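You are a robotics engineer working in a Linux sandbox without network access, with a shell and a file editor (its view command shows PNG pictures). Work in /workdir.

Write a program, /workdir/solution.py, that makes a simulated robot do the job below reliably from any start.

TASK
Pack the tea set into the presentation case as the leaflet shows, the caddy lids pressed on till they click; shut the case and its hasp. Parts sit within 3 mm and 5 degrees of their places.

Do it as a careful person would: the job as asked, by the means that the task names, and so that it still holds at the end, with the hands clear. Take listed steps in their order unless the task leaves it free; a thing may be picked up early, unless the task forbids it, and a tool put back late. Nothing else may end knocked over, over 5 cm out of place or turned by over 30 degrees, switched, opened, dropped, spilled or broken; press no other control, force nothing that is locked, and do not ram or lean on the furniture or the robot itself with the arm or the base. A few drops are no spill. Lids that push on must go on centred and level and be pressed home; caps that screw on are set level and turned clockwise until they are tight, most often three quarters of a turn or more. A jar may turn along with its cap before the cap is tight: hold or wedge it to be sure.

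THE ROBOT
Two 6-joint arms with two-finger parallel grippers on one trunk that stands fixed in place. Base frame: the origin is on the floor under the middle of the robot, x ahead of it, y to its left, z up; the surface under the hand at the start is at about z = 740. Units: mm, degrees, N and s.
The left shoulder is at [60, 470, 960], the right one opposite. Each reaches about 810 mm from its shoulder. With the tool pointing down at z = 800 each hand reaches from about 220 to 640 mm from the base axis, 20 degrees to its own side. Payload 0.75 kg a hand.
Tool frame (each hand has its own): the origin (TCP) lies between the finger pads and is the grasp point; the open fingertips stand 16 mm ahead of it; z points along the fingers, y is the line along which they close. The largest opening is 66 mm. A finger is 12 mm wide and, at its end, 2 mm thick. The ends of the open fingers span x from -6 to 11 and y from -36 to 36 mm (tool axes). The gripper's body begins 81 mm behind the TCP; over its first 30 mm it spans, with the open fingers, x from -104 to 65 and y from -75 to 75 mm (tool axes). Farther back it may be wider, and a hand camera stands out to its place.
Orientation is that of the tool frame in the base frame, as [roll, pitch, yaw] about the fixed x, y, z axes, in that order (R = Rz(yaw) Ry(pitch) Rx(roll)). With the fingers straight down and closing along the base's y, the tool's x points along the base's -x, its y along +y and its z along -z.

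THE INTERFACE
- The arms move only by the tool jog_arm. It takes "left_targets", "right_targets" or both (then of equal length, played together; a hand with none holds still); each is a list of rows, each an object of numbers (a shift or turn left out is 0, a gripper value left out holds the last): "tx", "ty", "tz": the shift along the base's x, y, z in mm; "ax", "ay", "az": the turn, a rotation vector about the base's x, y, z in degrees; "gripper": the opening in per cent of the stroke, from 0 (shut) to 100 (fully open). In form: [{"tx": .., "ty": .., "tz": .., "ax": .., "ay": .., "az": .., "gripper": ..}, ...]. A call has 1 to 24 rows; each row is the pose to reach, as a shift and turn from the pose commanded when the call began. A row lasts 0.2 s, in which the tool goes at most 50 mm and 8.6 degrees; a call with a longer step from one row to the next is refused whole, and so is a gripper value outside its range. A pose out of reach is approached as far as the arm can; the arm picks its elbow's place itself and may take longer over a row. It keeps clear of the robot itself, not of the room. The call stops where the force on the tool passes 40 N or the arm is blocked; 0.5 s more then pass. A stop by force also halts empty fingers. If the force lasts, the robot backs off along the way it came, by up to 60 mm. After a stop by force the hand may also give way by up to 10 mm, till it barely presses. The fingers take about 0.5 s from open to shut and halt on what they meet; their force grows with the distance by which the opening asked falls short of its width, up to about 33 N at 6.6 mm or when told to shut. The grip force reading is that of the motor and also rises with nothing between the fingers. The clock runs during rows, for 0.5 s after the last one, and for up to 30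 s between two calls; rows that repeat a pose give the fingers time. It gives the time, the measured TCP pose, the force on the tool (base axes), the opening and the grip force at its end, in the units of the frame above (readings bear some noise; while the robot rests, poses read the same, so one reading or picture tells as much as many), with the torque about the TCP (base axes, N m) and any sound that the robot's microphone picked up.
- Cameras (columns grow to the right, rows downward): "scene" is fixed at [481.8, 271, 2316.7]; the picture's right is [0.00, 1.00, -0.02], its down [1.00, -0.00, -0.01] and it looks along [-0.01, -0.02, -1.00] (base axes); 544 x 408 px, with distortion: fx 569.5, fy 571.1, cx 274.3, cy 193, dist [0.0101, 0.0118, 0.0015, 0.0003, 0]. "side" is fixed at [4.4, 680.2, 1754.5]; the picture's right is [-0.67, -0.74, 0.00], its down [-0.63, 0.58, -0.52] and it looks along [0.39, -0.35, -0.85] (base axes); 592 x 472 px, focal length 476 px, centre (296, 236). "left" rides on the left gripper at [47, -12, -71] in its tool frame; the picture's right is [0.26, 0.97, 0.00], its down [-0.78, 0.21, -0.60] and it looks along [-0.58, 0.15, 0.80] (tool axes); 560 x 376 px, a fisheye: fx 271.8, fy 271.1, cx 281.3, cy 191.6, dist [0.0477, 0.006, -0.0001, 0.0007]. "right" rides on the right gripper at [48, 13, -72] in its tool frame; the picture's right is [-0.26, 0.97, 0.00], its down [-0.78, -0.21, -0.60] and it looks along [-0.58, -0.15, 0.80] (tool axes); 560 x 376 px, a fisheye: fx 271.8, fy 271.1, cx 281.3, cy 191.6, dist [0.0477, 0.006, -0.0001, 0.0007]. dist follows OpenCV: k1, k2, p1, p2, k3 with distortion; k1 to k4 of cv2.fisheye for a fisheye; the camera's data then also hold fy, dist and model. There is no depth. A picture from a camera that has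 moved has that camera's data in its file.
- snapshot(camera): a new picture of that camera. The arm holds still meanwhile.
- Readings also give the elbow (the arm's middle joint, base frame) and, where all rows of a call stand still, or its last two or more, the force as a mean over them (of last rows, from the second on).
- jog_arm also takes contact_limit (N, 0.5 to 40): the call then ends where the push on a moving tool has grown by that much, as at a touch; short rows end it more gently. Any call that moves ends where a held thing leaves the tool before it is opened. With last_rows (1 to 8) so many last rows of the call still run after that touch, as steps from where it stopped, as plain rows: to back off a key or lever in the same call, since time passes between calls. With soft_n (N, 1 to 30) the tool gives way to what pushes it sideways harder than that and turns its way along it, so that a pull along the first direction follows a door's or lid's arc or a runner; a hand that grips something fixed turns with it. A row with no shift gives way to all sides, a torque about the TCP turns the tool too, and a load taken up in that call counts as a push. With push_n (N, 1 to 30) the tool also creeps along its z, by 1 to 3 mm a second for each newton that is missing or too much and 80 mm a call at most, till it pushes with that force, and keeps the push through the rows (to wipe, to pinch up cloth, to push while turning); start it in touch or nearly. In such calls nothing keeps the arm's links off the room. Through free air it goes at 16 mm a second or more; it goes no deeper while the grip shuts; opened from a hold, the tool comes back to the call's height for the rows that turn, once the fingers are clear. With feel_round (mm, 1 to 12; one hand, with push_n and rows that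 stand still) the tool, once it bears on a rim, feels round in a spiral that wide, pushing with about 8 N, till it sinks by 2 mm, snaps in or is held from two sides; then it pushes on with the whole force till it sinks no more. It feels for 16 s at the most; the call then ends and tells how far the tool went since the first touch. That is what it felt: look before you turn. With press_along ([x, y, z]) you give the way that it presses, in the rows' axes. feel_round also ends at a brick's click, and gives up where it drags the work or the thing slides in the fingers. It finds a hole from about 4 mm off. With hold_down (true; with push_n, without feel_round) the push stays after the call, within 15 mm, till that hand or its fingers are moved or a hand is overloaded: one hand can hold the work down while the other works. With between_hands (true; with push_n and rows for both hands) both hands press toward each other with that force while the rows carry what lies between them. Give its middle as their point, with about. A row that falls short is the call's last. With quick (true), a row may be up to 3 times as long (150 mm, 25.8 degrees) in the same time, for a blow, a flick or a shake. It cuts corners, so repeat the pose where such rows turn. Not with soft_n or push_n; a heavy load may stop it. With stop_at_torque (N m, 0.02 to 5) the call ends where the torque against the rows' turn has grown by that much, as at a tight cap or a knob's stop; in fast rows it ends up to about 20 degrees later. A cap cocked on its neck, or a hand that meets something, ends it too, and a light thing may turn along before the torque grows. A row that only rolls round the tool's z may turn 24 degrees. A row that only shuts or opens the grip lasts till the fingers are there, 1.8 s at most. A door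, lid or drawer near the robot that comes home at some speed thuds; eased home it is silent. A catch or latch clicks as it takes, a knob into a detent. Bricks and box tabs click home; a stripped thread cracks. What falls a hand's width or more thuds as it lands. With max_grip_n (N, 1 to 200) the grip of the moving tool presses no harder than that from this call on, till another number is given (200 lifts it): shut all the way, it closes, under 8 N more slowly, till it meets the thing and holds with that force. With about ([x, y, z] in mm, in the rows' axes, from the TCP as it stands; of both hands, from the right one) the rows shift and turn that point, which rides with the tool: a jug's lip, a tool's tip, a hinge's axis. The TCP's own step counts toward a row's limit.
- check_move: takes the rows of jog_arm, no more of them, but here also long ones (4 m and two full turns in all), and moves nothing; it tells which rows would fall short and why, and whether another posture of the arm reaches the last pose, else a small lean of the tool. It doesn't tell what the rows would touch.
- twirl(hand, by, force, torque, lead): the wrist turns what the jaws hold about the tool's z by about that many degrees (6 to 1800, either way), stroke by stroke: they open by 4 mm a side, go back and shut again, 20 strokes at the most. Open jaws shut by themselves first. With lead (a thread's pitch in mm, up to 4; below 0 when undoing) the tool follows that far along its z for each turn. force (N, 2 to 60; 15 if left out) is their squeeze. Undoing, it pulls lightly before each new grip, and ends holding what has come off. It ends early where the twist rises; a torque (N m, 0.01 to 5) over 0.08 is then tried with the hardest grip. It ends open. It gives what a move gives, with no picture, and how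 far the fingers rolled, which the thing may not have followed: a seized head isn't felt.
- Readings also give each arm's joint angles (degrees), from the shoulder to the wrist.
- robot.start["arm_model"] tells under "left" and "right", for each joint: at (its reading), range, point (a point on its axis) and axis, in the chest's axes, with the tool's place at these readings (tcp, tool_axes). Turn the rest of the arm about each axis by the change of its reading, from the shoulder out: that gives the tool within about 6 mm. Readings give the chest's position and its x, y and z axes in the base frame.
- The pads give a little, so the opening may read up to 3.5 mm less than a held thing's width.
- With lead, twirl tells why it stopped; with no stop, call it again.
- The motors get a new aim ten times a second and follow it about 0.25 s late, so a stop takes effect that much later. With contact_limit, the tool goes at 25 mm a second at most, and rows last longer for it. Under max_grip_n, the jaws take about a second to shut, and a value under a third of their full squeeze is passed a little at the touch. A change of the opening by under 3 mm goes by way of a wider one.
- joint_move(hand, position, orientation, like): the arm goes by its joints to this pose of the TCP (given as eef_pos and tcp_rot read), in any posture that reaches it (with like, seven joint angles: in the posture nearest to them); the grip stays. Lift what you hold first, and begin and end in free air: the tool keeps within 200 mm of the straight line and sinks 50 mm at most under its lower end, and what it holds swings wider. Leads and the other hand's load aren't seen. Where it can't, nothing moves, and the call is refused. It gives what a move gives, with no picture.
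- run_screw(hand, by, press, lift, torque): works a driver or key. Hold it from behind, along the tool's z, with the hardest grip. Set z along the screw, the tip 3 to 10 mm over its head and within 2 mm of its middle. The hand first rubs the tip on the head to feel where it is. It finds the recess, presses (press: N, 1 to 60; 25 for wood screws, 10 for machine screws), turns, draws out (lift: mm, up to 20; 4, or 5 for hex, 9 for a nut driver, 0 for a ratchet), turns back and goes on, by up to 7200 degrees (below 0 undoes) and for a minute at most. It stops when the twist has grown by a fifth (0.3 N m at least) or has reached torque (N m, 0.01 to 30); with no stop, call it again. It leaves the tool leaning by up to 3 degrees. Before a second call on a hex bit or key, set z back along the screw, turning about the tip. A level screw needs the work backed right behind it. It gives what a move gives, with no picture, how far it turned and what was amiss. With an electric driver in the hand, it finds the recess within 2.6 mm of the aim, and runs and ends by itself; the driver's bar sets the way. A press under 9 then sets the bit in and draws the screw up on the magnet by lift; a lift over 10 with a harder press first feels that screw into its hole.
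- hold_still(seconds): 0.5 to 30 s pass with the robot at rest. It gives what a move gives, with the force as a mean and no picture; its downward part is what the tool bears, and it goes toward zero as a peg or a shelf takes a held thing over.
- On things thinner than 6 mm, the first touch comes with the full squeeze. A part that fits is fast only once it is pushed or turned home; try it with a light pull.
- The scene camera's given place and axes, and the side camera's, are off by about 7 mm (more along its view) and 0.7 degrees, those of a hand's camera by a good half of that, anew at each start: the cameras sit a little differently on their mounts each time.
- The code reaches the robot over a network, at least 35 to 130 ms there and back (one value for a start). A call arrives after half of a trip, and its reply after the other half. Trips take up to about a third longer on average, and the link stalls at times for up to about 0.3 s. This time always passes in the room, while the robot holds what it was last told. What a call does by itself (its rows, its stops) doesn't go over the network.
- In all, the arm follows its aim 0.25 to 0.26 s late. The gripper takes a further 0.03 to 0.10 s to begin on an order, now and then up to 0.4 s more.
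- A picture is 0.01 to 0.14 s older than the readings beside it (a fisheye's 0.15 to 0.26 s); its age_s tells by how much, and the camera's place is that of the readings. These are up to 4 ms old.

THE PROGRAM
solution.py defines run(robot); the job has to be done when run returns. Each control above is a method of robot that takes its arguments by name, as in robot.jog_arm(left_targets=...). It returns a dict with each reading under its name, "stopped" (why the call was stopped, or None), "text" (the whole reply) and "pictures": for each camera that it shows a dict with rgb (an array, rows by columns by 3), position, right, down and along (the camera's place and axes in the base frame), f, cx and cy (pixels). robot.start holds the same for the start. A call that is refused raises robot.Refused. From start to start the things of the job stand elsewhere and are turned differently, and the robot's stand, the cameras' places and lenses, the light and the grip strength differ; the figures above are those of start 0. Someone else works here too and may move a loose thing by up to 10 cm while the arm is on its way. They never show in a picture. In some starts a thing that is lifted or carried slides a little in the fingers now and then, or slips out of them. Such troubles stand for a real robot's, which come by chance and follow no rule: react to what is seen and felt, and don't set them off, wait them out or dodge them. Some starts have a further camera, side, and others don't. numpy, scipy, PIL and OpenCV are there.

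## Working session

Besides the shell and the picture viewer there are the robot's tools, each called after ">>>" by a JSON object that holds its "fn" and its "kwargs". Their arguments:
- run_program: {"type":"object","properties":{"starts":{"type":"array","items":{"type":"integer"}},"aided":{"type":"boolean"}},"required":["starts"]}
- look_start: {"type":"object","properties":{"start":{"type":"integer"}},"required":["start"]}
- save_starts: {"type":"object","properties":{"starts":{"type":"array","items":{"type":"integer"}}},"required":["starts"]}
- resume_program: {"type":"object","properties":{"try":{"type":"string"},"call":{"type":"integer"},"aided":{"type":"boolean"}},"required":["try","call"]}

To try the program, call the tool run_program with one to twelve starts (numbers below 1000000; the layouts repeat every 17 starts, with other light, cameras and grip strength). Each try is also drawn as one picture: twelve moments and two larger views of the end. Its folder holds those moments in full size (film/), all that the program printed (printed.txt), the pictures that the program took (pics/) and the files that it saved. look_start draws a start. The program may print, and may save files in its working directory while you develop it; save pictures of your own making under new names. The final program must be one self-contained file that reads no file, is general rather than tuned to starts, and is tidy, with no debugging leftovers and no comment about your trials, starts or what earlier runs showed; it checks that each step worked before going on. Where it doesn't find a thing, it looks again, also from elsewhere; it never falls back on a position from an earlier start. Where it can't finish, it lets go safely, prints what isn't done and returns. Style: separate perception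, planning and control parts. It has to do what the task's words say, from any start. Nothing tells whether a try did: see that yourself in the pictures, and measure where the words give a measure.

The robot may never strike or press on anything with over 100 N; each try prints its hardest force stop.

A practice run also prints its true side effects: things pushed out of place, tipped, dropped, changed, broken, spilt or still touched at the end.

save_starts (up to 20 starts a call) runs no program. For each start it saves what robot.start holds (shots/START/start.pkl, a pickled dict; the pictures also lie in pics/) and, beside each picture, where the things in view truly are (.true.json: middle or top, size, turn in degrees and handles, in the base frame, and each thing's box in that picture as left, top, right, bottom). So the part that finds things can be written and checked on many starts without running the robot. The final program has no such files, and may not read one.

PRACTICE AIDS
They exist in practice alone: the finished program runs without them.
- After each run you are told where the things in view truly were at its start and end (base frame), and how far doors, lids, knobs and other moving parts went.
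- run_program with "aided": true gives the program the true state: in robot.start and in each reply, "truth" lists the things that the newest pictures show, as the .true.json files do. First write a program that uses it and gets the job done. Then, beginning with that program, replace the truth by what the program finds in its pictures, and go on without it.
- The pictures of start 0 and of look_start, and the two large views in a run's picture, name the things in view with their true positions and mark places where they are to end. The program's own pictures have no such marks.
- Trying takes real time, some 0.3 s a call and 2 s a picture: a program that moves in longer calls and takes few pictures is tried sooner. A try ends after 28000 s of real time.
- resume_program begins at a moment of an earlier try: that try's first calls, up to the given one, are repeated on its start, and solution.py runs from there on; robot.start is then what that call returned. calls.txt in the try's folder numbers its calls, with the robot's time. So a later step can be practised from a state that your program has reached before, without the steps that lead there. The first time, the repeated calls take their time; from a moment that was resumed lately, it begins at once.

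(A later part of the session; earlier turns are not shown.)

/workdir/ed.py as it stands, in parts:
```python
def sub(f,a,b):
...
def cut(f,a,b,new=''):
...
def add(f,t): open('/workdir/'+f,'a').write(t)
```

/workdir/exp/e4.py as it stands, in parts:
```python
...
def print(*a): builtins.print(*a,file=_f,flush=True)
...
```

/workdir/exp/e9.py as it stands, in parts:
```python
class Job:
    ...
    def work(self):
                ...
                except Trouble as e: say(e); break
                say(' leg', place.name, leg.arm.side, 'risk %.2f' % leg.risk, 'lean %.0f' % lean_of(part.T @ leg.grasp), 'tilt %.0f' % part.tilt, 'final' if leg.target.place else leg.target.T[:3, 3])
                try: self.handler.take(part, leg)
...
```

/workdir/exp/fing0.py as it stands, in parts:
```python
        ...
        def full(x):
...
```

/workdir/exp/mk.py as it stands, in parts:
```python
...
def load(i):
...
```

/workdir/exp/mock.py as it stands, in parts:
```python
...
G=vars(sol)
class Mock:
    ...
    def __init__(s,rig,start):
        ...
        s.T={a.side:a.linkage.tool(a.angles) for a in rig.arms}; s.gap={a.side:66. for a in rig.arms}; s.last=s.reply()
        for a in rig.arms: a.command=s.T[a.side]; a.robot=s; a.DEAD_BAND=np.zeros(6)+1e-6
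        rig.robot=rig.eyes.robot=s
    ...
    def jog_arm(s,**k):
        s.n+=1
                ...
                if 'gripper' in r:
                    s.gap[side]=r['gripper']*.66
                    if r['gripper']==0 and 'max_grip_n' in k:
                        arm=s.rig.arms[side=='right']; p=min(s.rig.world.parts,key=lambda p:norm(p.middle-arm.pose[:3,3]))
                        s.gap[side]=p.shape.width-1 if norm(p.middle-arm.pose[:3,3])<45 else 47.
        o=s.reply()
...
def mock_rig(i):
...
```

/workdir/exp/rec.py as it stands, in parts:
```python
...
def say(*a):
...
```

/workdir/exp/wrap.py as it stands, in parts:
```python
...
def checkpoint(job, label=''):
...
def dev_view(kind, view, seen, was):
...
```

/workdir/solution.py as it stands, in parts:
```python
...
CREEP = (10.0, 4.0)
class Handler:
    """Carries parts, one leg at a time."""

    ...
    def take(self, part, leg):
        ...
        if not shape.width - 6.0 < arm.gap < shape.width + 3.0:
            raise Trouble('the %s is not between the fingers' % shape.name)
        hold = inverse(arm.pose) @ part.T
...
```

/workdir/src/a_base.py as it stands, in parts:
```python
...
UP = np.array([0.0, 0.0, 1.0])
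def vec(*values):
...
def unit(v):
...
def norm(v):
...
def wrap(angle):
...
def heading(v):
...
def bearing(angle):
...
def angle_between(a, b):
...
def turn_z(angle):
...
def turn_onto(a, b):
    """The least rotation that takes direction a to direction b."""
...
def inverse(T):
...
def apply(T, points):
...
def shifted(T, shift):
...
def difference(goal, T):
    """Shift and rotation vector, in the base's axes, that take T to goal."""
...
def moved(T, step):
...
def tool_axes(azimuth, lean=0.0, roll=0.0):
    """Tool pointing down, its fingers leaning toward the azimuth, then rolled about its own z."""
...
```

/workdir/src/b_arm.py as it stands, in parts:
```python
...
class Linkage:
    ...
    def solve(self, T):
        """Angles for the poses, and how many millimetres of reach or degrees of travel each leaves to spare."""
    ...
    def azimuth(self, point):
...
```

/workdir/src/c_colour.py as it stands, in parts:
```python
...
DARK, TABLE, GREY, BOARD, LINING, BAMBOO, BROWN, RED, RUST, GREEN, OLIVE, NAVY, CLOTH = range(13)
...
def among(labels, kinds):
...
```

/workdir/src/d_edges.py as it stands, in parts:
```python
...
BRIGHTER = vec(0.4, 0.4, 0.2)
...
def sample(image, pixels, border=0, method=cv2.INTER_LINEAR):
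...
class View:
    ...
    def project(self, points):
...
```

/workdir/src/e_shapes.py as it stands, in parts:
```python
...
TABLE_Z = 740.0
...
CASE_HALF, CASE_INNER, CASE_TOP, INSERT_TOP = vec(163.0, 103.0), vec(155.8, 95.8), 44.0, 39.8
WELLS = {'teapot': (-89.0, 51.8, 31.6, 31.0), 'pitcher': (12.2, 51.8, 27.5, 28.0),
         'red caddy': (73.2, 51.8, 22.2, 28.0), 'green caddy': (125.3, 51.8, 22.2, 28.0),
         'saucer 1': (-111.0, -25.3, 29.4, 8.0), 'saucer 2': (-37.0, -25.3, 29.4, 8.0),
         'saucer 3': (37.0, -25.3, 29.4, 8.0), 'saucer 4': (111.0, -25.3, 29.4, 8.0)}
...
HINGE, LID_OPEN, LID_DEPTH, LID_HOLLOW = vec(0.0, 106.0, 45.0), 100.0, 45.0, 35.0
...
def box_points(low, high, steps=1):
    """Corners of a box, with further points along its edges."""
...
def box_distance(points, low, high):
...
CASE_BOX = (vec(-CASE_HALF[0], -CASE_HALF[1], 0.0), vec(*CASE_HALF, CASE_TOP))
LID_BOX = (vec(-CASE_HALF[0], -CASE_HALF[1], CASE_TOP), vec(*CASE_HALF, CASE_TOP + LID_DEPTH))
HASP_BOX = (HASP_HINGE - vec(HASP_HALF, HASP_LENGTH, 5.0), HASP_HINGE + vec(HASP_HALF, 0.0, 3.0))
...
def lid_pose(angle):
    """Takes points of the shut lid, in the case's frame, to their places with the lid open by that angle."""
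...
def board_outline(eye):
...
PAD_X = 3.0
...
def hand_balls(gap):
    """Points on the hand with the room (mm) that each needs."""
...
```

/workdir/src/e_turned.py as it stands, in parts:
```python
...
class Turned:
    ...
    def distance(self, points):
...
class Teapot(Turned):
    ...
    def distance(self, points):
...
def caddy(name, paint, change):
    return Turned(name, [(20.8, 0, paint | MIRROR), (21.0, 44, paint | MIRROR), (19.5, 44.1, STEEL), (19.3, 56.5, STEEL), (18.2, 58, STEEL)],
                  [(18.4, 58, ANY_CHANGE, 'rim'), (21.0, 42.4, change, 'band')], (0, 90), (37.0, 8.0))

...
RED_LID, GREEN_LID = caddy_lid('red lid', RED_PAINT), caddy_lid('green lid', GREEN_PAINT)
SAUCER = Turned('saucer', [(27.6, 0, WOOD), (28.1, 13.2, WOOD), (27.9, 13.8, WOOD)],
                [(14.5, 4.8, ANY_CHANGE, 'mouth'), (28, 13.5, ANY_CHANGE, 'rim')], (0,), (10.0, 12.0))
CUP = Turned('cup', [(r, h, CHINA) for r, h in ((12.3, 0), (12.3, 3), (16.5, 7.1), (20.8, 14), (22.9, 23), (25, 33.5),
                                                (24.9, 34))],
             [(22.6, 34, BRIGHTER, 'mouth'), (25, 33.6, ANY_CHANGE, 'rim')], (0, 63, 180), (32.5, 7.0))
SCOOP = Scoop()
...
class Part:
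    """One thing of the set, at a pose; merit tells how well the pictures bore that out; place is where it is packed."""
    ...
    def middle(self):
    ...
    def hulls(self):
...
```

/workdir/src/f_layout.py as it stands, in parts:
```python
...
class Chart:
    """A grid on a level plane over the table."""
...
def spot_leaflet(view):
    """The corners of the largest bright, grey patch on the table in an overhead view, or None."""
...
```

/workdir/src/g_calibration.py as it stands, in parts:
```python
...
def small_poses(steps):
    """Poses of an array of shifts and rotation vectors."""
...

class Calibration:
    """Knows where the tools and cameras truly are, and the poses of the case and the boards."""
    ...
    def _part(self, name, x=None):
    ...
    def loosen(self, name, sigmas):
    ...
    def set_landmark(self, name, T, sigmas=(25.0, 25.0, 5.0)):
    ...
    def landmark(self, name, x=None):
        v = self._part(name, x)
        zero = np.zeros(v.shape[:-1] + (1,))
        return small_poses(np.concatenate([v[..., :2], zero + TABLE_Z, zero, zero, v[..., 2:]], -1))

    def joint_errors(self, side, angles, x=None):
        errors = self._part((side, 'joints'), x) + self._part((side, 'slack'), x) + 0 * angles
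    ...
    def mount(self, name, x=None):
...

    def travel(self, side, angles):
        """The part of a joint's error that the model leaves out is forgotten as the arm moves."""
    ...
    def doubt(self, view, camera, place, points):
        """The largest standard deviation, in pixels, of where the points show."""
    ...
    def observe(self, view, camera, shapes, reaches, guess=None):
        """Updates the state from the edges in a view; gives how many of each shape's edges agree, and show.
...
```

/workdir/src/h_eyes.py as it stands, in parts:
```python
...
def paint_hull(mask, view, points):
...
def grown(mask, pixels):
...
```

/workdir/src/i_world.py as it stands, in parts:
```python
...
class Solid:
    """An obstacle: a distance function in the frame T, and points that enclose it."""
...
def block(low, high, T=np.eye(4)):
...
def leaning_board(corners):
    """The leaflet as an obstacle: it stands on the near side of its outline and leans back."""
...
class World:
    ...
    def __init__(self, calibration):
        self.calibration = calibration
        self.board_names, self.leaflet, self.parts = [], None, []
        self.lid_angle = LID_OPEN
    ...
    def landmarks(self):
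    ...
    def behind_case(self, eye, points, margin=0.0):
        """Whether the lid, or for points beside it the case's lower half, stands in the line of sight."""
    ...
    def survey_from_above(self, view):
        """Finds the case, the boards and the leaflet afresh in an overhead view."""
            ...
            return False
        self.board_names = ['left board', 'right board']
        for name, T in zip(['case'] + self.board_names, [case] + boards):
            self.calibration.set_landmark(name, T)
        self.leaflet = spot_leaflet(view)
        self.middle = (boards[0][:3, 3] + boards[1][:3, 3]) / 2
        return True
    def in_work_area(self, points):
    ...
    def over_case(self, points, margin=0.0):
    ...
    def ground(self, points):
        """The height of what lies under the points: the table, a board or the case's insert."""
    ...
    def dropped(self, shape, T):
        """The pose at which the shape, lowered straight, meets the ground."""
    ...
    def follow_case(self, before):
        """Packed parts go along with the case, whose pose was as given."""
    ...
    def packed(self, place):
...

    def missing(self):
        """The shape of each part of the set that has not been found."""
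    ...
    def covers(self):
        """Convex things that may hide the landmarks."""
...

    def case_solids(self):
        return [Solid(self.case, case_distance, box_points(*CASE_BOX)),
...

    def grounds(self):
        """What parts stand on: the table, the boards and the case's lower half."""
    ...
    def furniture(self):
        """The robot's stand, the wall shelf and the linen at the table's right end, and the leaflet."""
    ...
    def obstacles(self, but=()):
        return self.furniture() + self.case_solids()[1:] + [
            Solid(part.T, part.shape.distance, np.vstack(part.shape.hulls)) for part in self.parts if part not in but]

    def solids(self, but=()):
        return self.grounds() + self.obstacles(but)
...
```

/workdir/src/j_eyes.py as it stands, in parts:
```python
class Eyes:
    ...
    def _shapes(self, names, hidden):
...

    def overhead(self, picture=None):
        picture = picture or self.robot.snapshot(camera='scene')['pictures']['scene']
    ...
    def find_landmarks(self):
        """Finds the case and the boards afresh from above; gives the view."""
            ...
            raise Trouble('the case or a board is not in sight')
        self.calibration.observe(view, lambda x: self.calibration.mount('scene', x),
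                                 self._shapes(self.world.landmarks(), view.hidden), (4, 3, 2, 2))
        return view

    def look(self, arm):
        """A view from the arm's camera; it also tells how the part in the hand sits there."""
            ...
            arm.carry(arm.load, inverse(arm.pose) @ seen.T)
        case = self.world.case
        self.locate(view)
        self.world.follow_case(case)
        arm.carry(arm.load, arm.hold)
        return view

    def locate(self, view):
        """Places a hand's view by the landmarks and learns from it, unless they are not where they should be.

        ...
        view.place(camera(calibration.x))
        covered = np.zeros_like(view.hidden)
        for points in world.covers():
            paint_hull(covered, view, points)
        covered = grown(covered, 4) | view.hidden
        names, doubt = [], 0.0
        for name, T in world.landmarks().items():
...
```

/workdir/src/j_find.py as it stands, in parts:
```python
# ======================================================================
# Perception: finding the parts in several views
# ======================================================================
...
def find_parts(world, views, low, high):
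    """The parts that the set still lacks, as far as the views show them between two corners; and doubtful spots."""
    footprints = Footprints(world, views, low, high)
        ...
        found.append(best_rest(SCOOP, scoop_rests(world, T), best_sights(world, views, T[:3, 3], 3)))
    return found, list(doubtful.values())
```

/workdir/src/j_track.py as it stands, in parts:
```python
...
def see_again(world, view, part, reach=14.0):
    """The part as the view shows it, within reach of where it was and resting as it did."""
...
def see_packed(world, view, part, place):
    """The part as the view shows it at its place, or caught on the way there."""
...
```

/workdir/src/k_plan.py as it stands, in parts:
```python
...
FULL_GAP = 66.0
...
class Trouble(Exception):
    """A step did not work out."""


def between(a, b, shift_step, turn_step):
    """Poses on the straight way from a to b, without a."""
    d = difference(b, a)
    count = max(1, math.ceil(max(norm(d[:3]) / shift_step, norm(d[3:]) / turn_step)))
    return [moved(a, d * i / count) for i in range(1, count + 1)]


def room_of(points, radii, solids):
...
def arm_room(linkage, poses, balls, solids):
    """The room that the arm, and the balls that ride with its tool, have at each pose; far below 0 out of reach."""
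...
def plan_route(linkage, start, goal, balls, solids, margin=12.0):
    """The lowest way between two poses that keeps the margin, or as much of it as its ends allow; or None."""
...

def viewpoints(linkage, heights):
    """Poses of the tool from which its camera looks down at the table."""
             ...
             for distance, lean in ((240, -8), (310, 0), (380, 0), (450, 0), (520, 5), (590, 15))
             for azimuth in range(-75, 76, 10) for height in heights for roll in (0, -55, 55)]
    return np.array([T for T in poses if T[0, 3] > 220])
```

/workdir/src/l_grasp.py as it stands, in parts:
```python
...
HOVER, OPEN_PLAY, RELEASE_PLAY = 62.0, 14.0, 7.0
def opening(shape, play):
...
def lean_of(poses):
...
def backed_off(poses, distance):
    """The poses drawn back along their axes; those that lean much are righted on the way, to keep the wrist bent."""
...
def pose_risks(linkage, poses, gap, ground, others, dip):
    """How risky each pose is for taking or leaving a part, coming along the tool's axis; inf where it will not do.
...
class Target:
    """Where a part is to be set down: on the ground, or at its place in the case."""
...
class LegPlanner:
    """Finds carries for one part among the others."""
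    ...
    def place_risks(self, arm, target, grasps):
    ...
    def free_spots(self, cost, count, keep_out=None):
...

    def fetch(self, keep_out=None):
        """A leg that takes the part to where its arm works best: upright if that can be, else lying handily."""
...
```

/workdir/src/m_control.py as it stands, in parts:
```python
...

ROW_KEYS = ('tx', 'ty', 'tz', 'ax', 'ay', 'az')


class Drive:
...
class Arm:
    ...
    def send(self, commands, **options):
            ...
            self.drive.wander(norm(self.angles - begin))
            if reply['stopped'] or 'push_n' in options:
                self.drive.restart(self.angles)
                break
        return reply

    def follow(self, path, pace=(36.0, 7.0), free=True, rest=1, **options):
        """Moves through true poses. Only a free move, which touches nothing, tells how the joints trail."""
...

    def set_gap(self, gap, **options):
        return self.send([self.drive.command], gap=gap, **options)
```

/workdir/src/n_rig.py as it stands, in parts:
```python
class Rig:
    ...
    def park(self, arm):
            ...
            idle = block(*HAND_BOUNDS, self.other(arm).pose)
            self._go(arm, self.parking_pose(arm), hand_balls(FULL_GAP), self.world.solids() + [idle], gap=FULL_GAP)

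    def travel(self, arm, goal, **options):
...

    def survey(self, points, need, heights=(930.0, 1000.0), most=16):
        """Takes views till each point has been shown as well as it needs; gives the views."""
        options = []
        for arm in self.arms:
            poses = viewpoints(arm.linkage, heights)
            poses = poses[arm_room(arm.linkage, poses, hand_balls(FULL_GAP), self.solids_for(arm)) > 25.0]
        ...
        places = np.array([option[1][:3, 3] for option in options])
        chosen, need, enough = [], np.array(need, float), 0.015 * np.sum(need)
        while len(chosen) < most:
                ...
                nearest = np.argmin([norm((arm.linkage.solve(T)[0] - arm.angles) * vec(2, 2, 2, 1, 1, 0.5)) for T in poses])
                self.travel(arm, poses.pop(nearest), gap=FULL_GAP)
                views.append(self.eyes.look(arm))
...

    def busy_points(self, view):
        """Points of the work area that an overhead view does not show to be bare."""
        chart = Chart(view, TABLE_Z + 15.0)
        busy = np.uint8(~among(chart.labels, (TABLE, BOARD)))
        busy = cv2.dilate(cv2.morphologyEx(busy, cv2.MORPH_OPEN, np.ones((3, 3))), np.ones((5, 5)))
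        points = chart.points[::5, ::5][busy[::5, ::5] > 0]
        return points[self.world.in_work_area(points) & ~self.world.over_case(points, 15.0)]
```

```bash
cd /workdir; cat > src/l_haul.py <<'E'

# ======================================================================
# Planning: sliding the case round till it faces the robot, where the hands reach all of it
# ======================================================================

FACING_YAW, HANDY_X = -90.0, (462.0, 478.0, 494.0)
PINCH_DEPTH = 5.5


def is_handy(world):
    x, y = world.case[:2, 3]
    return (abs(wrap(heading(world.case[:3, 0]) - FACING_YAW)) < 7.0 and HANDY_X[0] - 20.0 < x < HANDY_X[-1] + 10.0
            and abs(y - world.middle[1]) < 45.0)


def case_clearance(ways, points):
    """The distances of the points from the open case, for each of an array of its poses."""
    own = (points - ways[..., None, :3, 3]) @ ways[..., :3, :3]
    return np.minimum(box_distance(own, *CASE_BOX), box_distance(apply(inverse(lid_pose(LID_OPEN)), own), *LID_BOX))


def plan_case_way(world):
    """Poses by which the case slides to a free spot, turns there and slides on; and the parts that are in the way."""
    now = np.r_[world.case[:2, 3], heading(world.case[:3, 0])]
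    yaw, y = now[2] + wrap(FACING_YAW - now[2]), world.middle[1]
    pivots = [now[:2]] + [(x, y + side) for x in range(446, 600, 16) for side in range(-60, 61, 10)]
    stations = np.array([[now, [*pivot, now[2]], [*pivot, yaw], [x, y, yaw]] for pivot in pivots for x in HANDY_X])
    ways = table_poses(np.concatenate([np.linspace(stations[:, i], stations[:, i + 1], count, axis=1)
                                       for i, count in enumerate((6, 15, 6))], 1))
    costs = (np.linalg.norm(np.diff(stations[..., :2], axis=1), axis=-1).sum(1) / 120.0
             + np.maximum(stations[:, 1, 0] - 520.0, 0.0) / 30.0 + np.abs(stations[:, 3, 0] - 470.0) / 25.0)

    def shortfall(rooms, margin):
        return np.maximum(np.minimum(margin, rooms[0, 0] - 2.0) - rooms.min(1), 0.0)

    for T in world.boards:
        edges = apply(T, board_outline(UP).point) * vec(1, 1, 0) + UP * (TABLE_Z + CASE_TOP / 2)
        costs += (shortfall(case_clearance(ways, edges[np.abs(edges[:, 1] - y) < 290.0]).min(-1), 6.0) / 7.0) ** 2
    if world.leaflet is not None:
        corners = np.vstack([box_points(*CASE_BOX, 3), apply(lid_pose(LID_OPEN), box_points(*LID_BOX, 3))])
        corners = corners @ np.swapaxes(ways[..., :3, :3], -1, -2) + ways[..., None, :3, 3]
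        costs += shortfall(leaning_board(world.leaflet).distance(corners).min(-1), 10.0) / 2.0
    blocked = {}
    for part in world.parts:
        if not part.place and abs(part.middle[1] - y) < 360.0:
            points = np.vstack(part.hulls())
            blocked[part] = shortfall(case_clearance(ways, points[::len(points) // 24 | 1]).min(-1), 14.0) > 0.0
            costs += 1.5 * blocked[part]
    best = costs.argmin()
    corners = table_poses(stations[best])
    way = [corners[0]] + [T for a, b in zip(corners, corners[1:]) if norm(difference(a, b)) > 1.0
                          for T in between(a, b, 16.0, 6.0)]
    return np.array(way), [part for part in blocked if blocked[part][best]]


def case_pinches():
    """The widths and the tool's poses at which the fingers hold the case between a saucer's well and an outer wall."""
    tip = pose(-vec(PAD_X, 0.0, 16.0))
    for outward, numbers in ((-90, (1, 2, 3, 4)), (180, (1,)), (0, (4,))):
        out, grasps = bearing(outward), []
        for number in numbers:
            x, y, radius, _ = WELLS['saucer %d' % number]
            inner = vec(x, y, INSERT_TOP - PINCH_DEPTH) + radius * out
            width = np.abs(out[:2]) @ CASE_HALF - inner @ out
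            grasps += [pose(inner + out * width / 2, tool_axes(outward + side, lean)) @ tip
                       for side in (90, -90) for lean in range(-40, 41, 10)]
        yield width, np.array(grasps)


class Haul:
    """One pull at the case: the arm, its grasp and the poses through which the case goes."""

    def __init__(self, merit, arm, width, grasp, way):
        self.merit, self.arm, self.width, self.grasp, self.way = merit, arm, width, grasp, way


def plan_haul(rig, way):
    """The pull that safely takes the case farthest along the way."""
    world, hauls = rig.world, []
    fixed = world.furniture() + world.part_solids()
    for arm in rig.arms:
        for width, grasps in case_pinches():
            worst, rolls = np.zeros(len(grasps)), arm.linkage.solve(way[0] @ grasps)[0][:, 5]
            for step, T in enumerate(way):
                base, lid = world.case_solids(T)
                others = fixed + [lid, rig.parked_hand(rig.other(arm))]
                worst = np.maximum(worst, pose_risks(arm.linkage, T @ grasps, width + OPEN_PLAY, [base], others, 10.0))
                rolls, before = arm.linkage.solve(T @ grasps)[0][:, 5], rolls
                worst[np.abs(rolls - before) > 60.0] = np.inf
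                if not np.isfinite(worst.min()):
                    break
                merit = step / (len(way) - 1) + 0.3 * (step == len(way) - 1) - 0.05 * worst.min() - 0.35 * (width < 40.0)
                hauls += [Haul(merit, arm, width, grasps[worst.argmin()], way[1:step + 1])] * (step > 0)
    if not hauls:
        raise Trouble('no way is found to take hold of the case')
    return max(hauls, key=lambda haul: haul.merit)
E
cat > exp/t.py <<'E'
from ed import *
f='src/e_turned.py'
sub(f,"(22.6, 34, BRIGHTER","(23.1, 34, BRIGHTER"); sub(f,"(14.5, 4.8,","(14.9, 4.8,"); sub(f,"(21.0, 42.4, change","(21.0, 43.4, change")
f='src/g_calibration.py'
sub(f,'''class Calibration:''','''def table_poses(places):
    """Poses on the table of an array of x, y and yaw."""
    zero = np.zeros(places.shape[:-1] + (1,))
    return small_poses(np.concatenate([places[..., :2], zero + TABLE_Z, zero, zero, places[..., 2:]], -1))


class Calibration:''')
cut(f,"        v = self._part(name, x)\n","    def joint_errors","        return table_poses(self._part(name, x))\n\n")
f='src/i_world.py'
cut(f,"    def case_solids(self):","    def grounds(",'''    def case_solids(self, T=None):
        """The case's lower half and its lid, as it stands or at the pose T."""
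        T = self.case if T is None else T
        return [Solid(T, case_distance, box_points(*CASE_BOX)),
                Solid(T @ lid_pose(self.lid_angle), lid_distance, np.vstack([box_points(*LID_BOX), box_points(*HASP_BOX)]))]

    def part_solids(self, but=()):
        return [Solid(part.T, part.shape.distance, np.vstack(part.shape.hulls)) for part in self.parts if part not in but] + [
            block(spot - vec(28, 28, 7), spot + vec(28, 28, 52)) for spot in self.unknown]

''')
cut(f,"        return self.furniture() + self.case_solids()[1:] + [","    def solids(","        return self.furniture() + self.case_solids()[1:] + self.part_solids(but)\n\n")
sub(f,"self.board_names, self.leaflet, self.parts = [], None, []","self.board_names, self.leaflet, self.parts, self.unknown = [], None, [], []")
sub(f,"""        self.board_names = ['left board', 'right board']
""","""        self.board_names, before = ['left board', 'right board'], self.case if self.board_names else case
""")
sub(f,"""        self.leaflet = spot_leaflet(view)
""","""        self.follow_case(before)
        self.leaflet = spot_leaflet(view) if self.leaflet is None or not self.parts else self.leaflet
""")
f='src/j_eyes.py'
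sub(f,"""        self.calibration.observe(view, lambda x: self.calibration.mount('scene', x),
                                 self._shapes(self.world.landmarks(), view.hidden), (4, 3, 2, 2))
""","""        case = self.world.case
        self.calibration.observe(view, lambda x: self.calibration.mount('scene', x),
                                 self._shapes(self.world.landmarks(), self._covered(view, 1)), (4, 3, 2, 2))
        self.world.follow_case(case)
""")
sub(f,"""    def overhead(self""","""    def _covered(self, view, margin):
        covered = np.zeros_like(view.hidden)
        for points in self.world.covers():
            paint_hull(covered, view, points)
        return grown(covered, margin) | view.hidden

    def overhead(self""")
cut(f,"        covered = np.zeros_like(view.hidden)\n        for points in world.covers():","        names, doubt = [], 0.0","        covered = self._covered(view, 4)\n")
sub(f,"""        self.locate(view)
        self.world.follow_case(case)
""","""        self.locate(view)
        if view.astray:
            for name in view.astray:
                calibration.loosen(name, (6.0, 6.0, 2.0))
            self.locate(view)
        self.world.follow_case(case)
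""")
f='src/k_plan.py'
add(f,'''

def close_viewpoints(linkage, spot):
    """Poses of the tool from which its camera has a close view of the spot."""
    return np.array([pose(spot, tool_axes(linkage.azimuth(spot) + skew, lean)) @ pose(vec(25.0, 0.0, -110.0))
                     for skew in range(-120, 121, 30) for lean in (0, 20, 40, 55)])
''')
f='src/m_control.py'
sub(f,"""            if reply['stopped'] or 'push_n' in options:
                self.drive.restart(self.angles)
                break
""","""            if reply['stopped'] or 'push_n' in options:
                self.drive.restart(self.angles)
                break
        if self.load and gap is None and self.gap < self.load.shape.width - 7.0:
            raise Lost(self.load, 'has slipped out of the fingers')
""")
sub(f,"""    def set_gap(self""","""    def reach_in(self, goal, clear):
        \"\"\"Comes along the tool's axis to a pose, slowly over the last stretch; tells whether it got there.\"\"\"
        near = backed_off(goal, clear)
        self.follow([near], rest=2)
        self.settle(near, 1.5)
        self.follow([goal], CREEP, rest=2)
        say('   reached', self.miss(goal))  #DEV
        return norm(self.miss(goal)) < 7.0 and self.settle(goal, 1.6, tries=2) < 3.5

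    def back_off(self, distance=HOVER):
        self.follow([backed_off(self.pose, min(20.0, distance)), backed_off(self.pose, distance)], (20.0, 6.0), rest=2)

    def set_gap(self""")
sub(f,"ROW_KEYS = ('tx', 'ty', 'tz', 'ax', 'ay', 'az')\n","ROW_KEYS = ('tx', 'ty', 'tz', 'ax', 'ay', 'az')\nCREEP = (10.0, 4.0)\n")
sub('src/k_plan.py','''    """A step did not work out."""
''','''    """A step did not work out."""


class Lost(Trouble):
    """A part is no longer where it was thought to be."""

    def __init__(self, part, how):
        super().__init__('the %s %s' % (part.shape.name, how))
        self.part = part
''')
f='src/n_rig.py'
sub(f,"""            self._go(arm, self.parking_pose(arm), hand_balls(FULL_GAP), self.world.solids() + [idle], gap=FULL_GAP)
""","""            self._go(arm, self.parking_pose(arm), self.world.solids([arm.load]) + [idle], None if arm.load else FULL_GAP)
""")
cut(f,"    def travel(self","    def survey(self",'''    def travel(self, arm, goal, gap=None):
        """Takes the hand and its load to a pose, after the other one has made way."""
        self.park(self.other(arm))
        self._go(arm, goal, self.solids_for(arm, [arm.load]), gap)

    def _go(self, arm, goal, solids, gap):
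        for margin in (20.0, 12.0, 5.0):
            route = plan_route(arm.linkage, arm.pose, goal, arm.balls(gap or 0.0), solids, margin)
            if route is not None:
                stopped = arm.follow(route, rest=2, gap=gap)['stopped']
                if stopped or arm.settle(goal, 12.0, tries=1) > 15.0:
                    raise Trouble('the %s arm was held up on its way' % arm.side)
                return
        raise Trouble('the %s arm finds no free way' % arm.side)

    def get_bearings(self):
        """Moves the hands aside and finds the case and the boards; gives the view from above."""
        if not self.world.board_names and not self.world.survey_from_above(self.eyes.overhead(self.robot.start['pictures']['scene'])):
            raise Trouble('the case or a board is not in sight')
        for arm in self.arms:
            self.park(arm)
        return self.eyes.find_landmarks()

    def take_stock(self):
        """Looks for the parts whose places are not known, and takes closer looks at whatever is in doubt."""
        world = self.world
        world.unknown = []
        views = self.survey(self.busy_points(self.get_bearings()))
        visited = []
        for rounds_left in (3, 2, 1, 0):
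            found, doubtful = find_parts(world, views, world.middle[:2] + (-230, -600), world.middle[:2] + (330, 580))
            fresh = [spot for spot in doubtful if all(norm(spot - other) > 25.0 for other in visited)]
            unsure = [part for part in found if rounds_left and any(norm((part.middle - spot)[:2]) < 35.0 for spot in fresh)]
            world.parts += [part for part in found if part not in unsure]
            say('  stock', [(p.shape.name, round(p.merit, 2), p.middle.round(), round(p.tilt)) for p in found if p.merit < 0.7 or len(found) < 4], 'unsure', len(unsure), 'spots', len(fresh), 'missing', [s.name for s in world.missing()])  #DEV
            world.unknown = [spot for spot in doubtful if world.missing()
                             and all(norm((part.middle - spot)[:2]) > 35.0 for part in world.parts)]
            if not world.missing() or not fresh or not rounds_left:
                return
            for spot in fresh[:len(world.missing()) + 1]:
                visited.append(spot)
                views += self.close_looks(spot)

    def close_looks(self, spot):
        """Up to two close views of a spot, from different sides."""
        options = []
        for arm in self.arms:
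            poses = close_viewpoints(arm.linkage, spot + 10.0 * UP)
            eyes = (poses @ self.calibration.mount(arm.side))[:, :3, 3]
            good = arm_room(arm.linkage, poses, hand_balls(FULL_GAP), self.solids_for(arm)) > 14.0
            good &= ~self.world.behind_case(eyes, spot[None], 10.0)[:, 0]
            options += [(arm, T, unit(eye - spot)) for T, eye in zip(poses[good], eyes[good])]
        views = []
        while options and len(views) < 2:
            arm, T, sight = max(options, key=lambda option: option[2][2] - 0.1 * self.is_parked(option[0]))
            options = [option for option in options if angle_between(option[2], sight) > 28.0]
            self.travel(arm, T, FULL_GAP)
            views.append(self.eyes.look(arm))
        return views

''')
sub(f,"def survey(self, points, need, heights=(930.0, 1000.0), most=16):","def survey(self, points, most=16):")
sub(f,'"""Takes views till each point has been shown as well as it needs; gives the views."""','"""Takes views till each point has been shown well twice; gives the views."""')
sub(f,"viewpoints(arm.linkage, heights)","viewpoints(arm.linkage)")
sub(f,"chosen, need, enough = [], np.array(need, float), 0.015 * np.sum(need)","chosen, need, enough = [], np.full(len(points), 2.0), max(0.03 * len(points), 1.5)")
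sub(f,"self.travel(arm, poses.pop(nearest), gap=FULL_GAP)","self.travel(arm, poses.pop(nearest), FULL_GAP)")
cut(f,"    def busy_points(",None,'''    def busy_points(self, view):
        """Points of the work area in which an overhead view shows neither bare ground nor a known part."""
        chart, world = Chart(view, TABLE_Z + 15.0), self.world
        known = np.zeros_like(view.hidden)
        for hull in world.covers():
            paint_hull(known, view, hull)
        busy = ~among(chart.labels, (TABLE, BOARD)) & (sample(grown(known, 2), view.project(chart.points)) == 0)
        busy = cv2.dilate(cv2.morphologyEx(np.uint8(busy), cv2.MORPH_OPEN, np.ones((3, 3))), np.ones((5, 5)))
        points = chart.points[::5, ::5][busy[::5, ::5] > 0]
        points = points[world.in_work_area(points) & ~world.over_case(points, 15.0)]
        in_case = apply(world.case, [(x, y, INSERT_TOP) for x in range(-140, 141, 35) for y in range(-80, 81, 40)])
        return np.vstack([points, in_case]) if world.parts else points
''')
f='src/k_plan.py'
sub(f,"def viewpoints(linkage, heights):","def viewpoints(linkage):"); sub(f,"for height in heights for roll","for height in (930.0, 1000.0) for roll")
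f='src/j_find.py'
sub(f,"    return found, list(doubtful.values())","    return found, [doubtful[i] for i in sorted(doubtful, key=lambda i: -merits[i].max(initial=0.0))]")
sub(f,"as far as the views show them between two corners; and doubtful spots.","as far as the views show them between two corners; and the spots in doubt.")
f='src/l_grasp.py'
sub(f,"    def fetch(self, keep_out=None):",'''    def way_down(self, arm):
        """A free spot on which the arm can set down the part as it holds it."""
        here, grasp = self.part.T[:3, 3], inverse(arm.hold)[None]
        spots = self.free_spots(lambda points: np.linalg.norm(points - here, axis=1), 8)
        for tilt in (0.0, 18.0, 63.0, 90.0):
            for spot in spots:
                for rest in self.rests(spot, tilt, arm.linkage.azimuth(spot)):
                    if self.place_risks(arm, rest, grasp)[0].min() < 3.0:
                        return rest
        raise Trouble('no spot is found to set down the %s' % self.shape.name)

    def fetch(self, keep_out=None):''')
E
./py exp/t.py
cat > src/o_handle.py <<'E'


# ======================================================================
# Control: taking parts and setting them down
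# ======================================================================

GRIP_FORCE = 20.0
SEEN = 0.45


class Handler:
    """Carries parts, one leg at a time."""

    def __init__(self, rig):
        self.rig, self.world, self.eyes = rig, rig.world, rig.eyes

    def carry(self, part, leg):
        if self.take(part, leg):
            self.put(leg.arm, leg.target)

    def take(self, part, leg):
        """Picks the part up, unless a close look shows that the grasp has to be planned anew."""
        arm, shape = leg.arm, part.shape
        self.rig.travel(arm, backed_off(part.T @ leg.grasp, HOVER), opening(shape, OPEN_PLAY))
        view = self.eyes.look(arm)
        seen = see_again(self.world, view, part)
        dev_view('hover', view, seen, part)  #DEV
        if seen.merit < SEEN:
            raise Lost(part, 'is not where it was')
        if shape.round:
            seen.T = pose(seen.T[:3, 3], turn_onto(part.T[:3, 2], seen.T[:3, 2]) @ part.T[:3, :3])
        change, part.T = difference(seen.T, part.T), seen.T
        if norm(change[:3]) > 7.0 or norm(change[3:]) > 9.0:
            return False
        ahead = apply(inverse(leg.grasp), shape.body)
        if not arm.reach_in(part.T @ leg.grasp, min(21.0 - ahead[np.abs(ahead[:, 0]) < 16.0, 2].min(), HOVER)):
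            raise Lost(part, 'cannot be reached as it was seen')
        arm.set_gap(0.0, max_grip_n=GRIP_FORCE)
        say('   grip', arm.miss(part.T @ leg.grasp), 'gap', arm.gap, 'width', shape.width)  #DEV
        if not shape.width - 6.0 < arm.gap < shape.width + 3.0:
            raise Lost(part, 'is not between the fingers')
        hold = inverse(arm.pose) @ part.T
        hold[1, 3] -= apply(hold, UP * shape.grip[0])[1]
        sunk = max(float(self.world.ground(part.middle)) - part.T[2, 3], 0.0) if part.tilt < 35 else 0.0
        arm.carry(part, hold)
        arm.follow([shifted(arm.pose, UP * (24.0 + sunk))], CREEP, free=False)
        return True

    def put(self, arm, target):
        """Sets the arm's load down at the target; tells the world where it has come to rest."""
        part = arm.load
        for attempt in range(4):
            seat = self.line_up(arm, target, attempt)
            if self.lower(arm, seat, target):
                break
            self.world.calibration.loosen('case', (2.0, 2.0, 0.7))
            arm.follow([shifted(seat, UP * (target.entry + 10.0))], CREEP, free=False)
        else:
            raise Trouble('the %s does not go into its place' % part.shape.name)
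        if part.shape in (RED_LID, GREEN_LID) and target.place:
            self.press_home(arm)
        self.let_go(arm, target, seat @ arm.hold)

    def aim(self, arm, target):
        """The tool's pose with the load on the target, as a function that follows what further looks reveal."""
        part, world = arm.load, self.world
        target = world.target_at(target.place) if target.place else target
        risks, poses = LegPlanner(self.rig, part).place_risks(arm, target, inverse(arm.hold)[None])
        say('   put risk %.2f' % risks.min())  #DEV
        if not np.isfinite(risks.min()):
            raise Trouble('the %s cannot be set down as it is held' % part.shape.name)
        rest = poses[risks.argmin(), 0] @ arm.hold
        in_case = inverse(world.case) @ rest
        return lambda: (world.case @ in_case if target.place else rest) @ inverse(arm.hold)

    def line_up(self, arm, target, attempt):
        """Brings the load just over the target; gives the tool's pose with the load seated."""
        part, seat = arm.load, self.aim(arm, target)
        if not attempt:
            self.rig.travel(arm, shifted(seat(), UP * (target.entry + 20.0)))
        for looks in range(5):
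            before, hold = seat(), arm.hold
            view = self.eyes.look(arm)
            dev_view('held', view, part, Part(part.shape, arm.pose @ hold))  #DEV
            if target.place and 'case' in view.astray:
                raise Trouble('the case is not where it was')
            change = difference(seat(), before)
            if norm(change[3:]) > 7.0:
                seat = self.aim(arm, target)
                self.rig.travel(arm, shifted(seat(), UP * (target.entry + 20.0)))
            elif not target.place or (looks or attempt) and norm(change[:3]) < 2.5:
                break
            else:
                arm.follow([shifted(seat(), UP * (target.entry + 8.0))], CREEP, rest=2)
        above, foot = shifted(seat(), UP * (target.entry + 3.0)), arm.hold[:3, 3]
        if attempt > 1:
            above = shifted(above, 1.2 * bearing(137.0 * attempt))
        arm.follow([above], CREEP, rest=2)
        arm.settle(above, 0.7 if target.place else 2.5, foot, 5)
        say('   above', arm.miss(above, foot))  #DEV
        return shifted(above, -UP * (target.entry + 3.0))

    def lower(self, arm, seat, target):
        """Lowers the load to its seat; tells whether it has passed the rim."""
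        foot = arm.hold[:3, 3]
        if target.place:
            arm.follow([shifted(seat, UP * max(target.entry - 6.5, -1.0))], (4.0, 4.0), free=False, rest=2)
            say('   lowered', arm.miss(seat, foot), 'entry', target.entry)  #DEV
            if arm.miss(seat, foot)[2] > target.entry - 2.8:
                return False
        for depth in (1.0, 3.0):
            if arm.miss(seat, foot)[2] > 0.5 * depth:
                arm.follow([shifted(seat, -UP * depth)], CREEP, free=False, rest=2)
                say('   seated', arm.miss(seat, foot))  #DEV
        return True

    def press_home(self, arm):
        before = arm.pose  #DEV
        for force in (12.0, 20.0, 28.0):
            reply = arm.send([arm.drive.command] * 12, push_n=force, press_along=[0.0, 0.0, -1.0], soft_n=2.0)
            say('   pressed', force, arm.miss(before), reply['text'][-900:])  #DEV
            if 'click' in reply['text']:
                break
        self.world.calibration.loosen('case', (3.0, 3.0, 1.0))

    def let_go(self, arm, target, T):
        """Opens the fingers, backs off, and sees how the part has come to rest; T is where it should be."""
        part, place, world = arm.load, target.place, self.world
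        arm.set_gap(opening(part.shape, RELEASE_PLAY))
        arm.carry(None, None)
        part.T, part.place = T if place else world.dropped(part.shape, T), place
        arm.back_off()
        if place:
            world.calibration.loosen('case', (0.7, 0.7, 0.25))
        view = self.eyes.look(arm)
        seen = see_packed(world, view, part, place) if place else see_again(world, view, part)
        dev_view('left', view, seen, part)  #DEV
        if seen.merit < SEEN:
            part.place = None
            raise Lost(part, 'is not seen where it was set down')
        part.T = seen.T
        if place:
            world.judge(part)


class Hauler:
    """Slides the case round to face the robot."""

    def __init__(self, rig):
        self.rig, self.world, self.handler = rig, rig.world, Handler(rig)

    def step(self):
        """Moves a part out of the case's way, or else pulls the case along it."""
        way, blockers = plan_case_way(self.world)
        say(' way', [(*T[:2, 3].round().tolist(), round(heading(T[:3, 0]))) for T in way[::4]], [p.shape.name for p in blockers])  #DEV

        def keep_out(points, radius):
            return np.min([case_clearance(way, points + UP * height).min(0) for height in (10.0, 55.0)], 0) < radius + 26.0

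        for part in blockers:
            try:
                leg = LegPlanner(self.rig, part).fetch(keep_out)
            except Trouble:
                rooms = case_clearance(way, np.vstack(part.hulls())).min(-1)
                way = way[:np.argmax(np.r_[rooms, -np.inf] < min(10.0, rooms[0] - 2.0))]
            else:
                return self.handler.carry(part, leg)
        self.pull(plan_haul(self.rig, way))

    def pull(self, haul):
        arm, world = haul.arm, self.world
        say(' haul', arm.side, haul.width, haul.grasp[:2, 3], 'lean %.0f' % lean_of(haul.grasp), len(haul.way), '%.2f' % haul.merit)  #DEV
        self.rig.travel(arm, backed_off(world.case @ haul.grasp, HOVER), haul.width + OPEN_PLAY)
        if 'case' in self.eyes.look(arm).astray or not arm.reach_in(world.case @ haul.grasp, 20.0):
            raise Trouble('the case is not where it was')
        arm.set_gap(0.0, max_grip_n=200.0)
        say('   grip', arm.miss(world.case @ haul.grasp), 'gap', arm.gap)  #DEV
        if abs(arm.gap - haul.width) > 6.0:
            raise Trouble('the case is not between the fingers')
        grasp, case = inverse(world.case) @ arm.pose, world.case
        goal = haul.way[-1] @ grasp
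        arm.follow(haul.way @ grasp, (12.0, 3.0), free=False, rest=2)
        say('   pulled', difference(arm.pose, goal), arm.gap)  #DEV
        lag = np.clip(difference(goal, arm.pose) * vec(1, 1, 0, 0, 0, 1), -12.0, 12.0)
        arm.follow([moved(goal, 1.6 * lag)], (6.0, 2.0), free=False, rest=2)
        say('   pulled', difference(arm.pose, goal), arm.gap)  #DEV
        arm.follow([arm.pose], free=False)
        world.calibration.set_landmark('case', arm.pose @ inverse(grasp))
        world.follow_case(case)
        case = world.case  #DEV
        arm.set_gap(haul.width + OPEN_PLAY)
        arm.back_off()
        self.rig.get_bearings()
        say('   case', world.case[:2, 3], heading(world.case[:3, 0]), 'slip', difference(world.case, case))  #DEV
E
cat > exp/t.py <<'E'
from ed import *
f='src/i_world.py'
sub(f,"    def missing(self):",'''    def target_at(self, place):
        """The target at a place; where the part stands on another, it goes halfway toward that one's middle."""
        T = self.case @ place.T
        if place.base:
            off = apply(self.packed(place.base).T, UP * place.base.shape.height) - T[:3, 3]
            T = shifted(T, off * vec(1, 1, 0) * (1.0 if place.shape in (RED_LID, GREEN_LID) else 0.5))
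        return Target(T, place)

    def judge(self, part):
        """Keeps a part as packed only if it sits at its place."""
        T, goal = part.T, self.case @ part.place.T
        off = part.middle - apply(goal, part.shape.middle)
        turned = 0.0 if part.shape.round else abs(wrap(2 * (heading(T[:3, 0]) - heading(goal[:3, 0])))) / 2
        say('   judged', off, 'tilt %.1f turned %.1f' % (part.tilt, turned))  #DEV
        if norm(off[:2]) > 2.6 or off[2] > 3.0 or max(part.tilt, turned) > 4.5:
            part.place = None
        else:
            part.T = pose([*(part.middle[:2]), goal[2, 3]], turn_z(heading(T[:3, 0])))

    def missing(self):''')
E
./py exp/t.py
cat > src/p_job.py <<'E'


# ======================================================================
# The job
# ======================================================================

class Job:
    """Does the steps in their order, and recovers from what goes wrong in them."""

    def __init__(self, robot):
        self.rig = Rig(robot)
        self.world, self.handler = self.rig.world, Handler(self.rig)

    def work(self):
        world = self.world
        self.insist('finding the parts', lambda: world.parts, self.rig.take_stock)
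        self.insist('turning the case toward the robot', lambda: is_handy(world) or any(part.place for part in world.parts),
                    Hauler(self.rig).step, 16)
        for place in PLACES:
            self.insist('packing the ' + place.name, lambda: world.packed(place), lambda: self.fill(place), 12)

    def insist(self, what, is_done, step, tries=4):
        for _ in range(tries):
            if is_done():
                return
            checkpoint(self, what)  #DEV
            try:
                step()
            except Trouble as trouble:
                print('%s: %s' % (what, trouble))
                say('!! trouble:', trouble)  #DEV
                self.recover(trouble)
        if not is_done():
            raise Trouble(what)

    def recover(self, trouble):
        """Frees the hands, and looks again at whatever may have moved."""
        rig = self.rig
        for arm in rig.arms:
            if isinstance(trouble, Lost) and arm.load is trouble.part:
                arm.carry(None, None)
            if not rig.is_parked(arm):
                if not arm.load:
                    arm.set_gap(min(arm.gap + 8.0, FULL_GAP))
                if arm.pose[2, 3] < TABLE_Z + 130.0:
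                    arm.follow([shifted(arm.pose, 40.0 * UP) if arm.load else backed_off(arm.pose, 50.0)], CREEP, free=False)
        if isinstance(trouble, Lost):
            self.world.parts.remove(trouble.part)
            rig.take_stock()
            return
        rig.get_bearings()
        for arm in rig.arms:
            if arm.load:
                self.handler.put(arm, LegPlanner(rig, arm.load).way_down(arm))

    def fill(self, place):
        """Carries a part one leg toward the place."""
        target = self.world.target_at(place)
        parts = [part for part in self.world.parts if part.shape is place.shape and not part.place]
        if not parts:
            return self.rig.take_stock()
        part = min(parts, key=lambda part: norm(part.middle - target.T[:3, 3]))
        leg = LegPlanner(self.rig, part).plan(target)
        say(' leg', place.name, leg.arm.side, 'risk %.2f' % leg.risk, 'lean %.0f' % lean_of(part.T @ leg.grasp), 'tilt %.0f' % part.tilt, 'final' if leg.target.place else leg.target.T[:3, 3])  #DEV
        self.handler.carry(part, leg)
E
cat > exp/t.py <<'E'
from ed import *
f='exp/mock.py'
sub(f,"for a in rig.arms: a.command=s.T[a.side]; a.robot=s; a.DEAD_BAND=np.zeros(6)+1e-6","for a in rig.arms: a.drive.command=s.T[a.side]; a.robot=s; a.drive.x[:]=0; a.drive.learn=lambda *a:None; a.drive.restart=lambda *a:None")
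sub(f,"if norm(p.middle-arm.pose[:3,3])<45 else 47.","if k['max_grip_n']<100 else s.gap0-14")
sub(f,"s.gap[side]=r['gripper']*.66","s.gap0=s.gap[side]; s.gap[side]=r['gripper']*.66")
add(f,'''
def bearings(s):
    for a in s.arms: s.park(a)
Rig.get_bearings=bearings
def mock_job(i):
    rig,m=mock_rig(i); rig.world.unknown=[]; job=Job.__new__(Job); job.rig=rig; job.world=rig.world; job.handler=Handler(rig); return job,m
if __name__=='__main__':
    for i in [int(a) for a in sys.argv[1:] if a.isdigit()]:
        job,m=mock_job(i); t0=time.process_time(); print('=====',i,job.world.case[:2,3],job.world.middle[:2])
        if 'haul' in sys.argv: G['PLACES']=[]
        try: job.work()
        except Trouble as e: print('FAILED',e)
        print('calls',m.n,'cpu %.0f'%(time.process_time()-t0),flush=True)
''')
E
./py exp/t.py; (./py exp/mock.py haul 0 1 2 3 4 5 6 > v/o1.txt 2>&1 & ./py exp/mock.py haul 7 8 11 12 15 16 > v/o2.txt 2>&1; wait; cat v/o1.txt v/o2.txt | cut -c1-250)
```

```text
===== 0 [502.77 179.29] [462. 140.]
 way [(503.0, 179.0, -10), (446.0, 170.0, -10), (446.0, 170.0, -33), (446.0, 170.0, -56), (446.0, 170.0, -79), (457.0, 150.0, -90)] ['sieve', 'saucer', 'cup']
 way [(503.0, 179.0, -10), (446.0, 170.0, -10), (446.0, 170.0, -33), (446.0, 170.0, -56), (446.0, 170.0, -79), (457.0, 150.0, -90)] ['saucer', 'cup']
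 way [(503.0, 179.0, -10), (446.0, 170.0, -10), (446.0, 170.0, -33), (446.0, 170.0, -56), (446.0, 170.0, -79), (457.0, 150.0, -90)] ['cup']
 way [(503.0, 179.0, -10), (446.0, 170.0, -10), (446.0, 170.0, -33), (446.0, 170.0, -56), (446.0, 170.0, -79), (457.0, 150.0, -90)] []
 haul left 48.300000000000004 [-34.   -78.85] lean 0 21 1.29
Traceback (most recent call last):
  File "/workdir/exp/mock.py", line 71, in <module>
    try: job.work()
         ~~~~~~~~^^
  File "/workdir/src/p_job.py", line 17, in work
    self.insist('turning the case toward the robot', lambda: is_handy(world) or any(part.place for part in world.parts),
    ~~~~~~~~~~~^^^^^^^^^^^^^^^^^^^^^^^^^^^^^^^^^^^^^^^^^^^^^^^^^^^^^^^^^^^^^^^^^^^^^^^^^^^^^^^^^^^^^^^^^^^^^^^^^^^^^^^^^
  File "/workdir/src/p_job.py", line 28, in insist
    step()
    ~~~~^^
  File "/workdir/src/o_handle.py", line 168, in step
    self.pull(plan_haul(self.rig, way))
    ~~~~~~~~~^^^^^^^^^^^^^^^^^^^^^^^^^^
  File "/workdir/src/o_handle.py", line 174, in pull
    if 'case' in self.eyes.look(arm).astray or not arm.reach_in(world.case @ haul.grasp, 20.0):
                 ^^^^^^^^^
AttributeError: 'Hauler' object has no attribute 'eyes'
===== 7 [550.28  30.02] [462.  32.]
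 way [(550.0, 30.0, 21), (526.0, 22.0, 9), (526.0, 22.0, -14), (526.0, 22.0, -37), (526.0, 22.0, -61), (526.0, 22.0, -84), (490.0, 30.0, -90)] ['saucer']
 way [(550.0, 30.0, 21), (526.0, 22.0, 9), (526.0, 22.0, -14), (526.0, 22.0, -37), (526.0, 22.0, -61), (526.0, 22.0, -84), (490.0, 30.0, -90)] []
 haul right 48.300000000000004 [-114.    -78.85] lean 0 12 0.45
Traceback (most recent call last):
  File "/workdir/exp/mock.py", line 71, in <module>
    try: job.work()
         ~~~~~~~~^^
  File "/workdir/src/p_job.py", line 17, in work
    self.insist('turning the case toward the robot', lambda: is_handy(world) or any(part.place for part in world.parts),
    ~~~~~~~~~~~^^^^^^^^^^^^^^^^^^^^^^^^^^^^^^^^^^^^^^^^^^^^^^^^^^^^^^^^^^^^^^^^^^^^^^^^^^^^^^^^^^^^^^^^^^^^^^^^^^^^^^^^^
  File "/workdir/src/p_job.py", line 28, in insist
    step()
    ~~~~^^
  File "/workdir/src/o_handle.py", line 168, in step
    self.pull(plan_haul(self.rig, way))
    ~~~~~~~~~^^^^^^^^^^^^^^^^^^^^^^^^^^
  File "/workdir/src/o_handle.py", line 174, in pull
    if 'case' in self.eyes.look(arm).astray or not arm.reach_in(world.case @ haul.grasp, 20.0):
                 ^^^^^^^^^
AttributeError: 'Hauler' object has no attribute 'eyes'
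```

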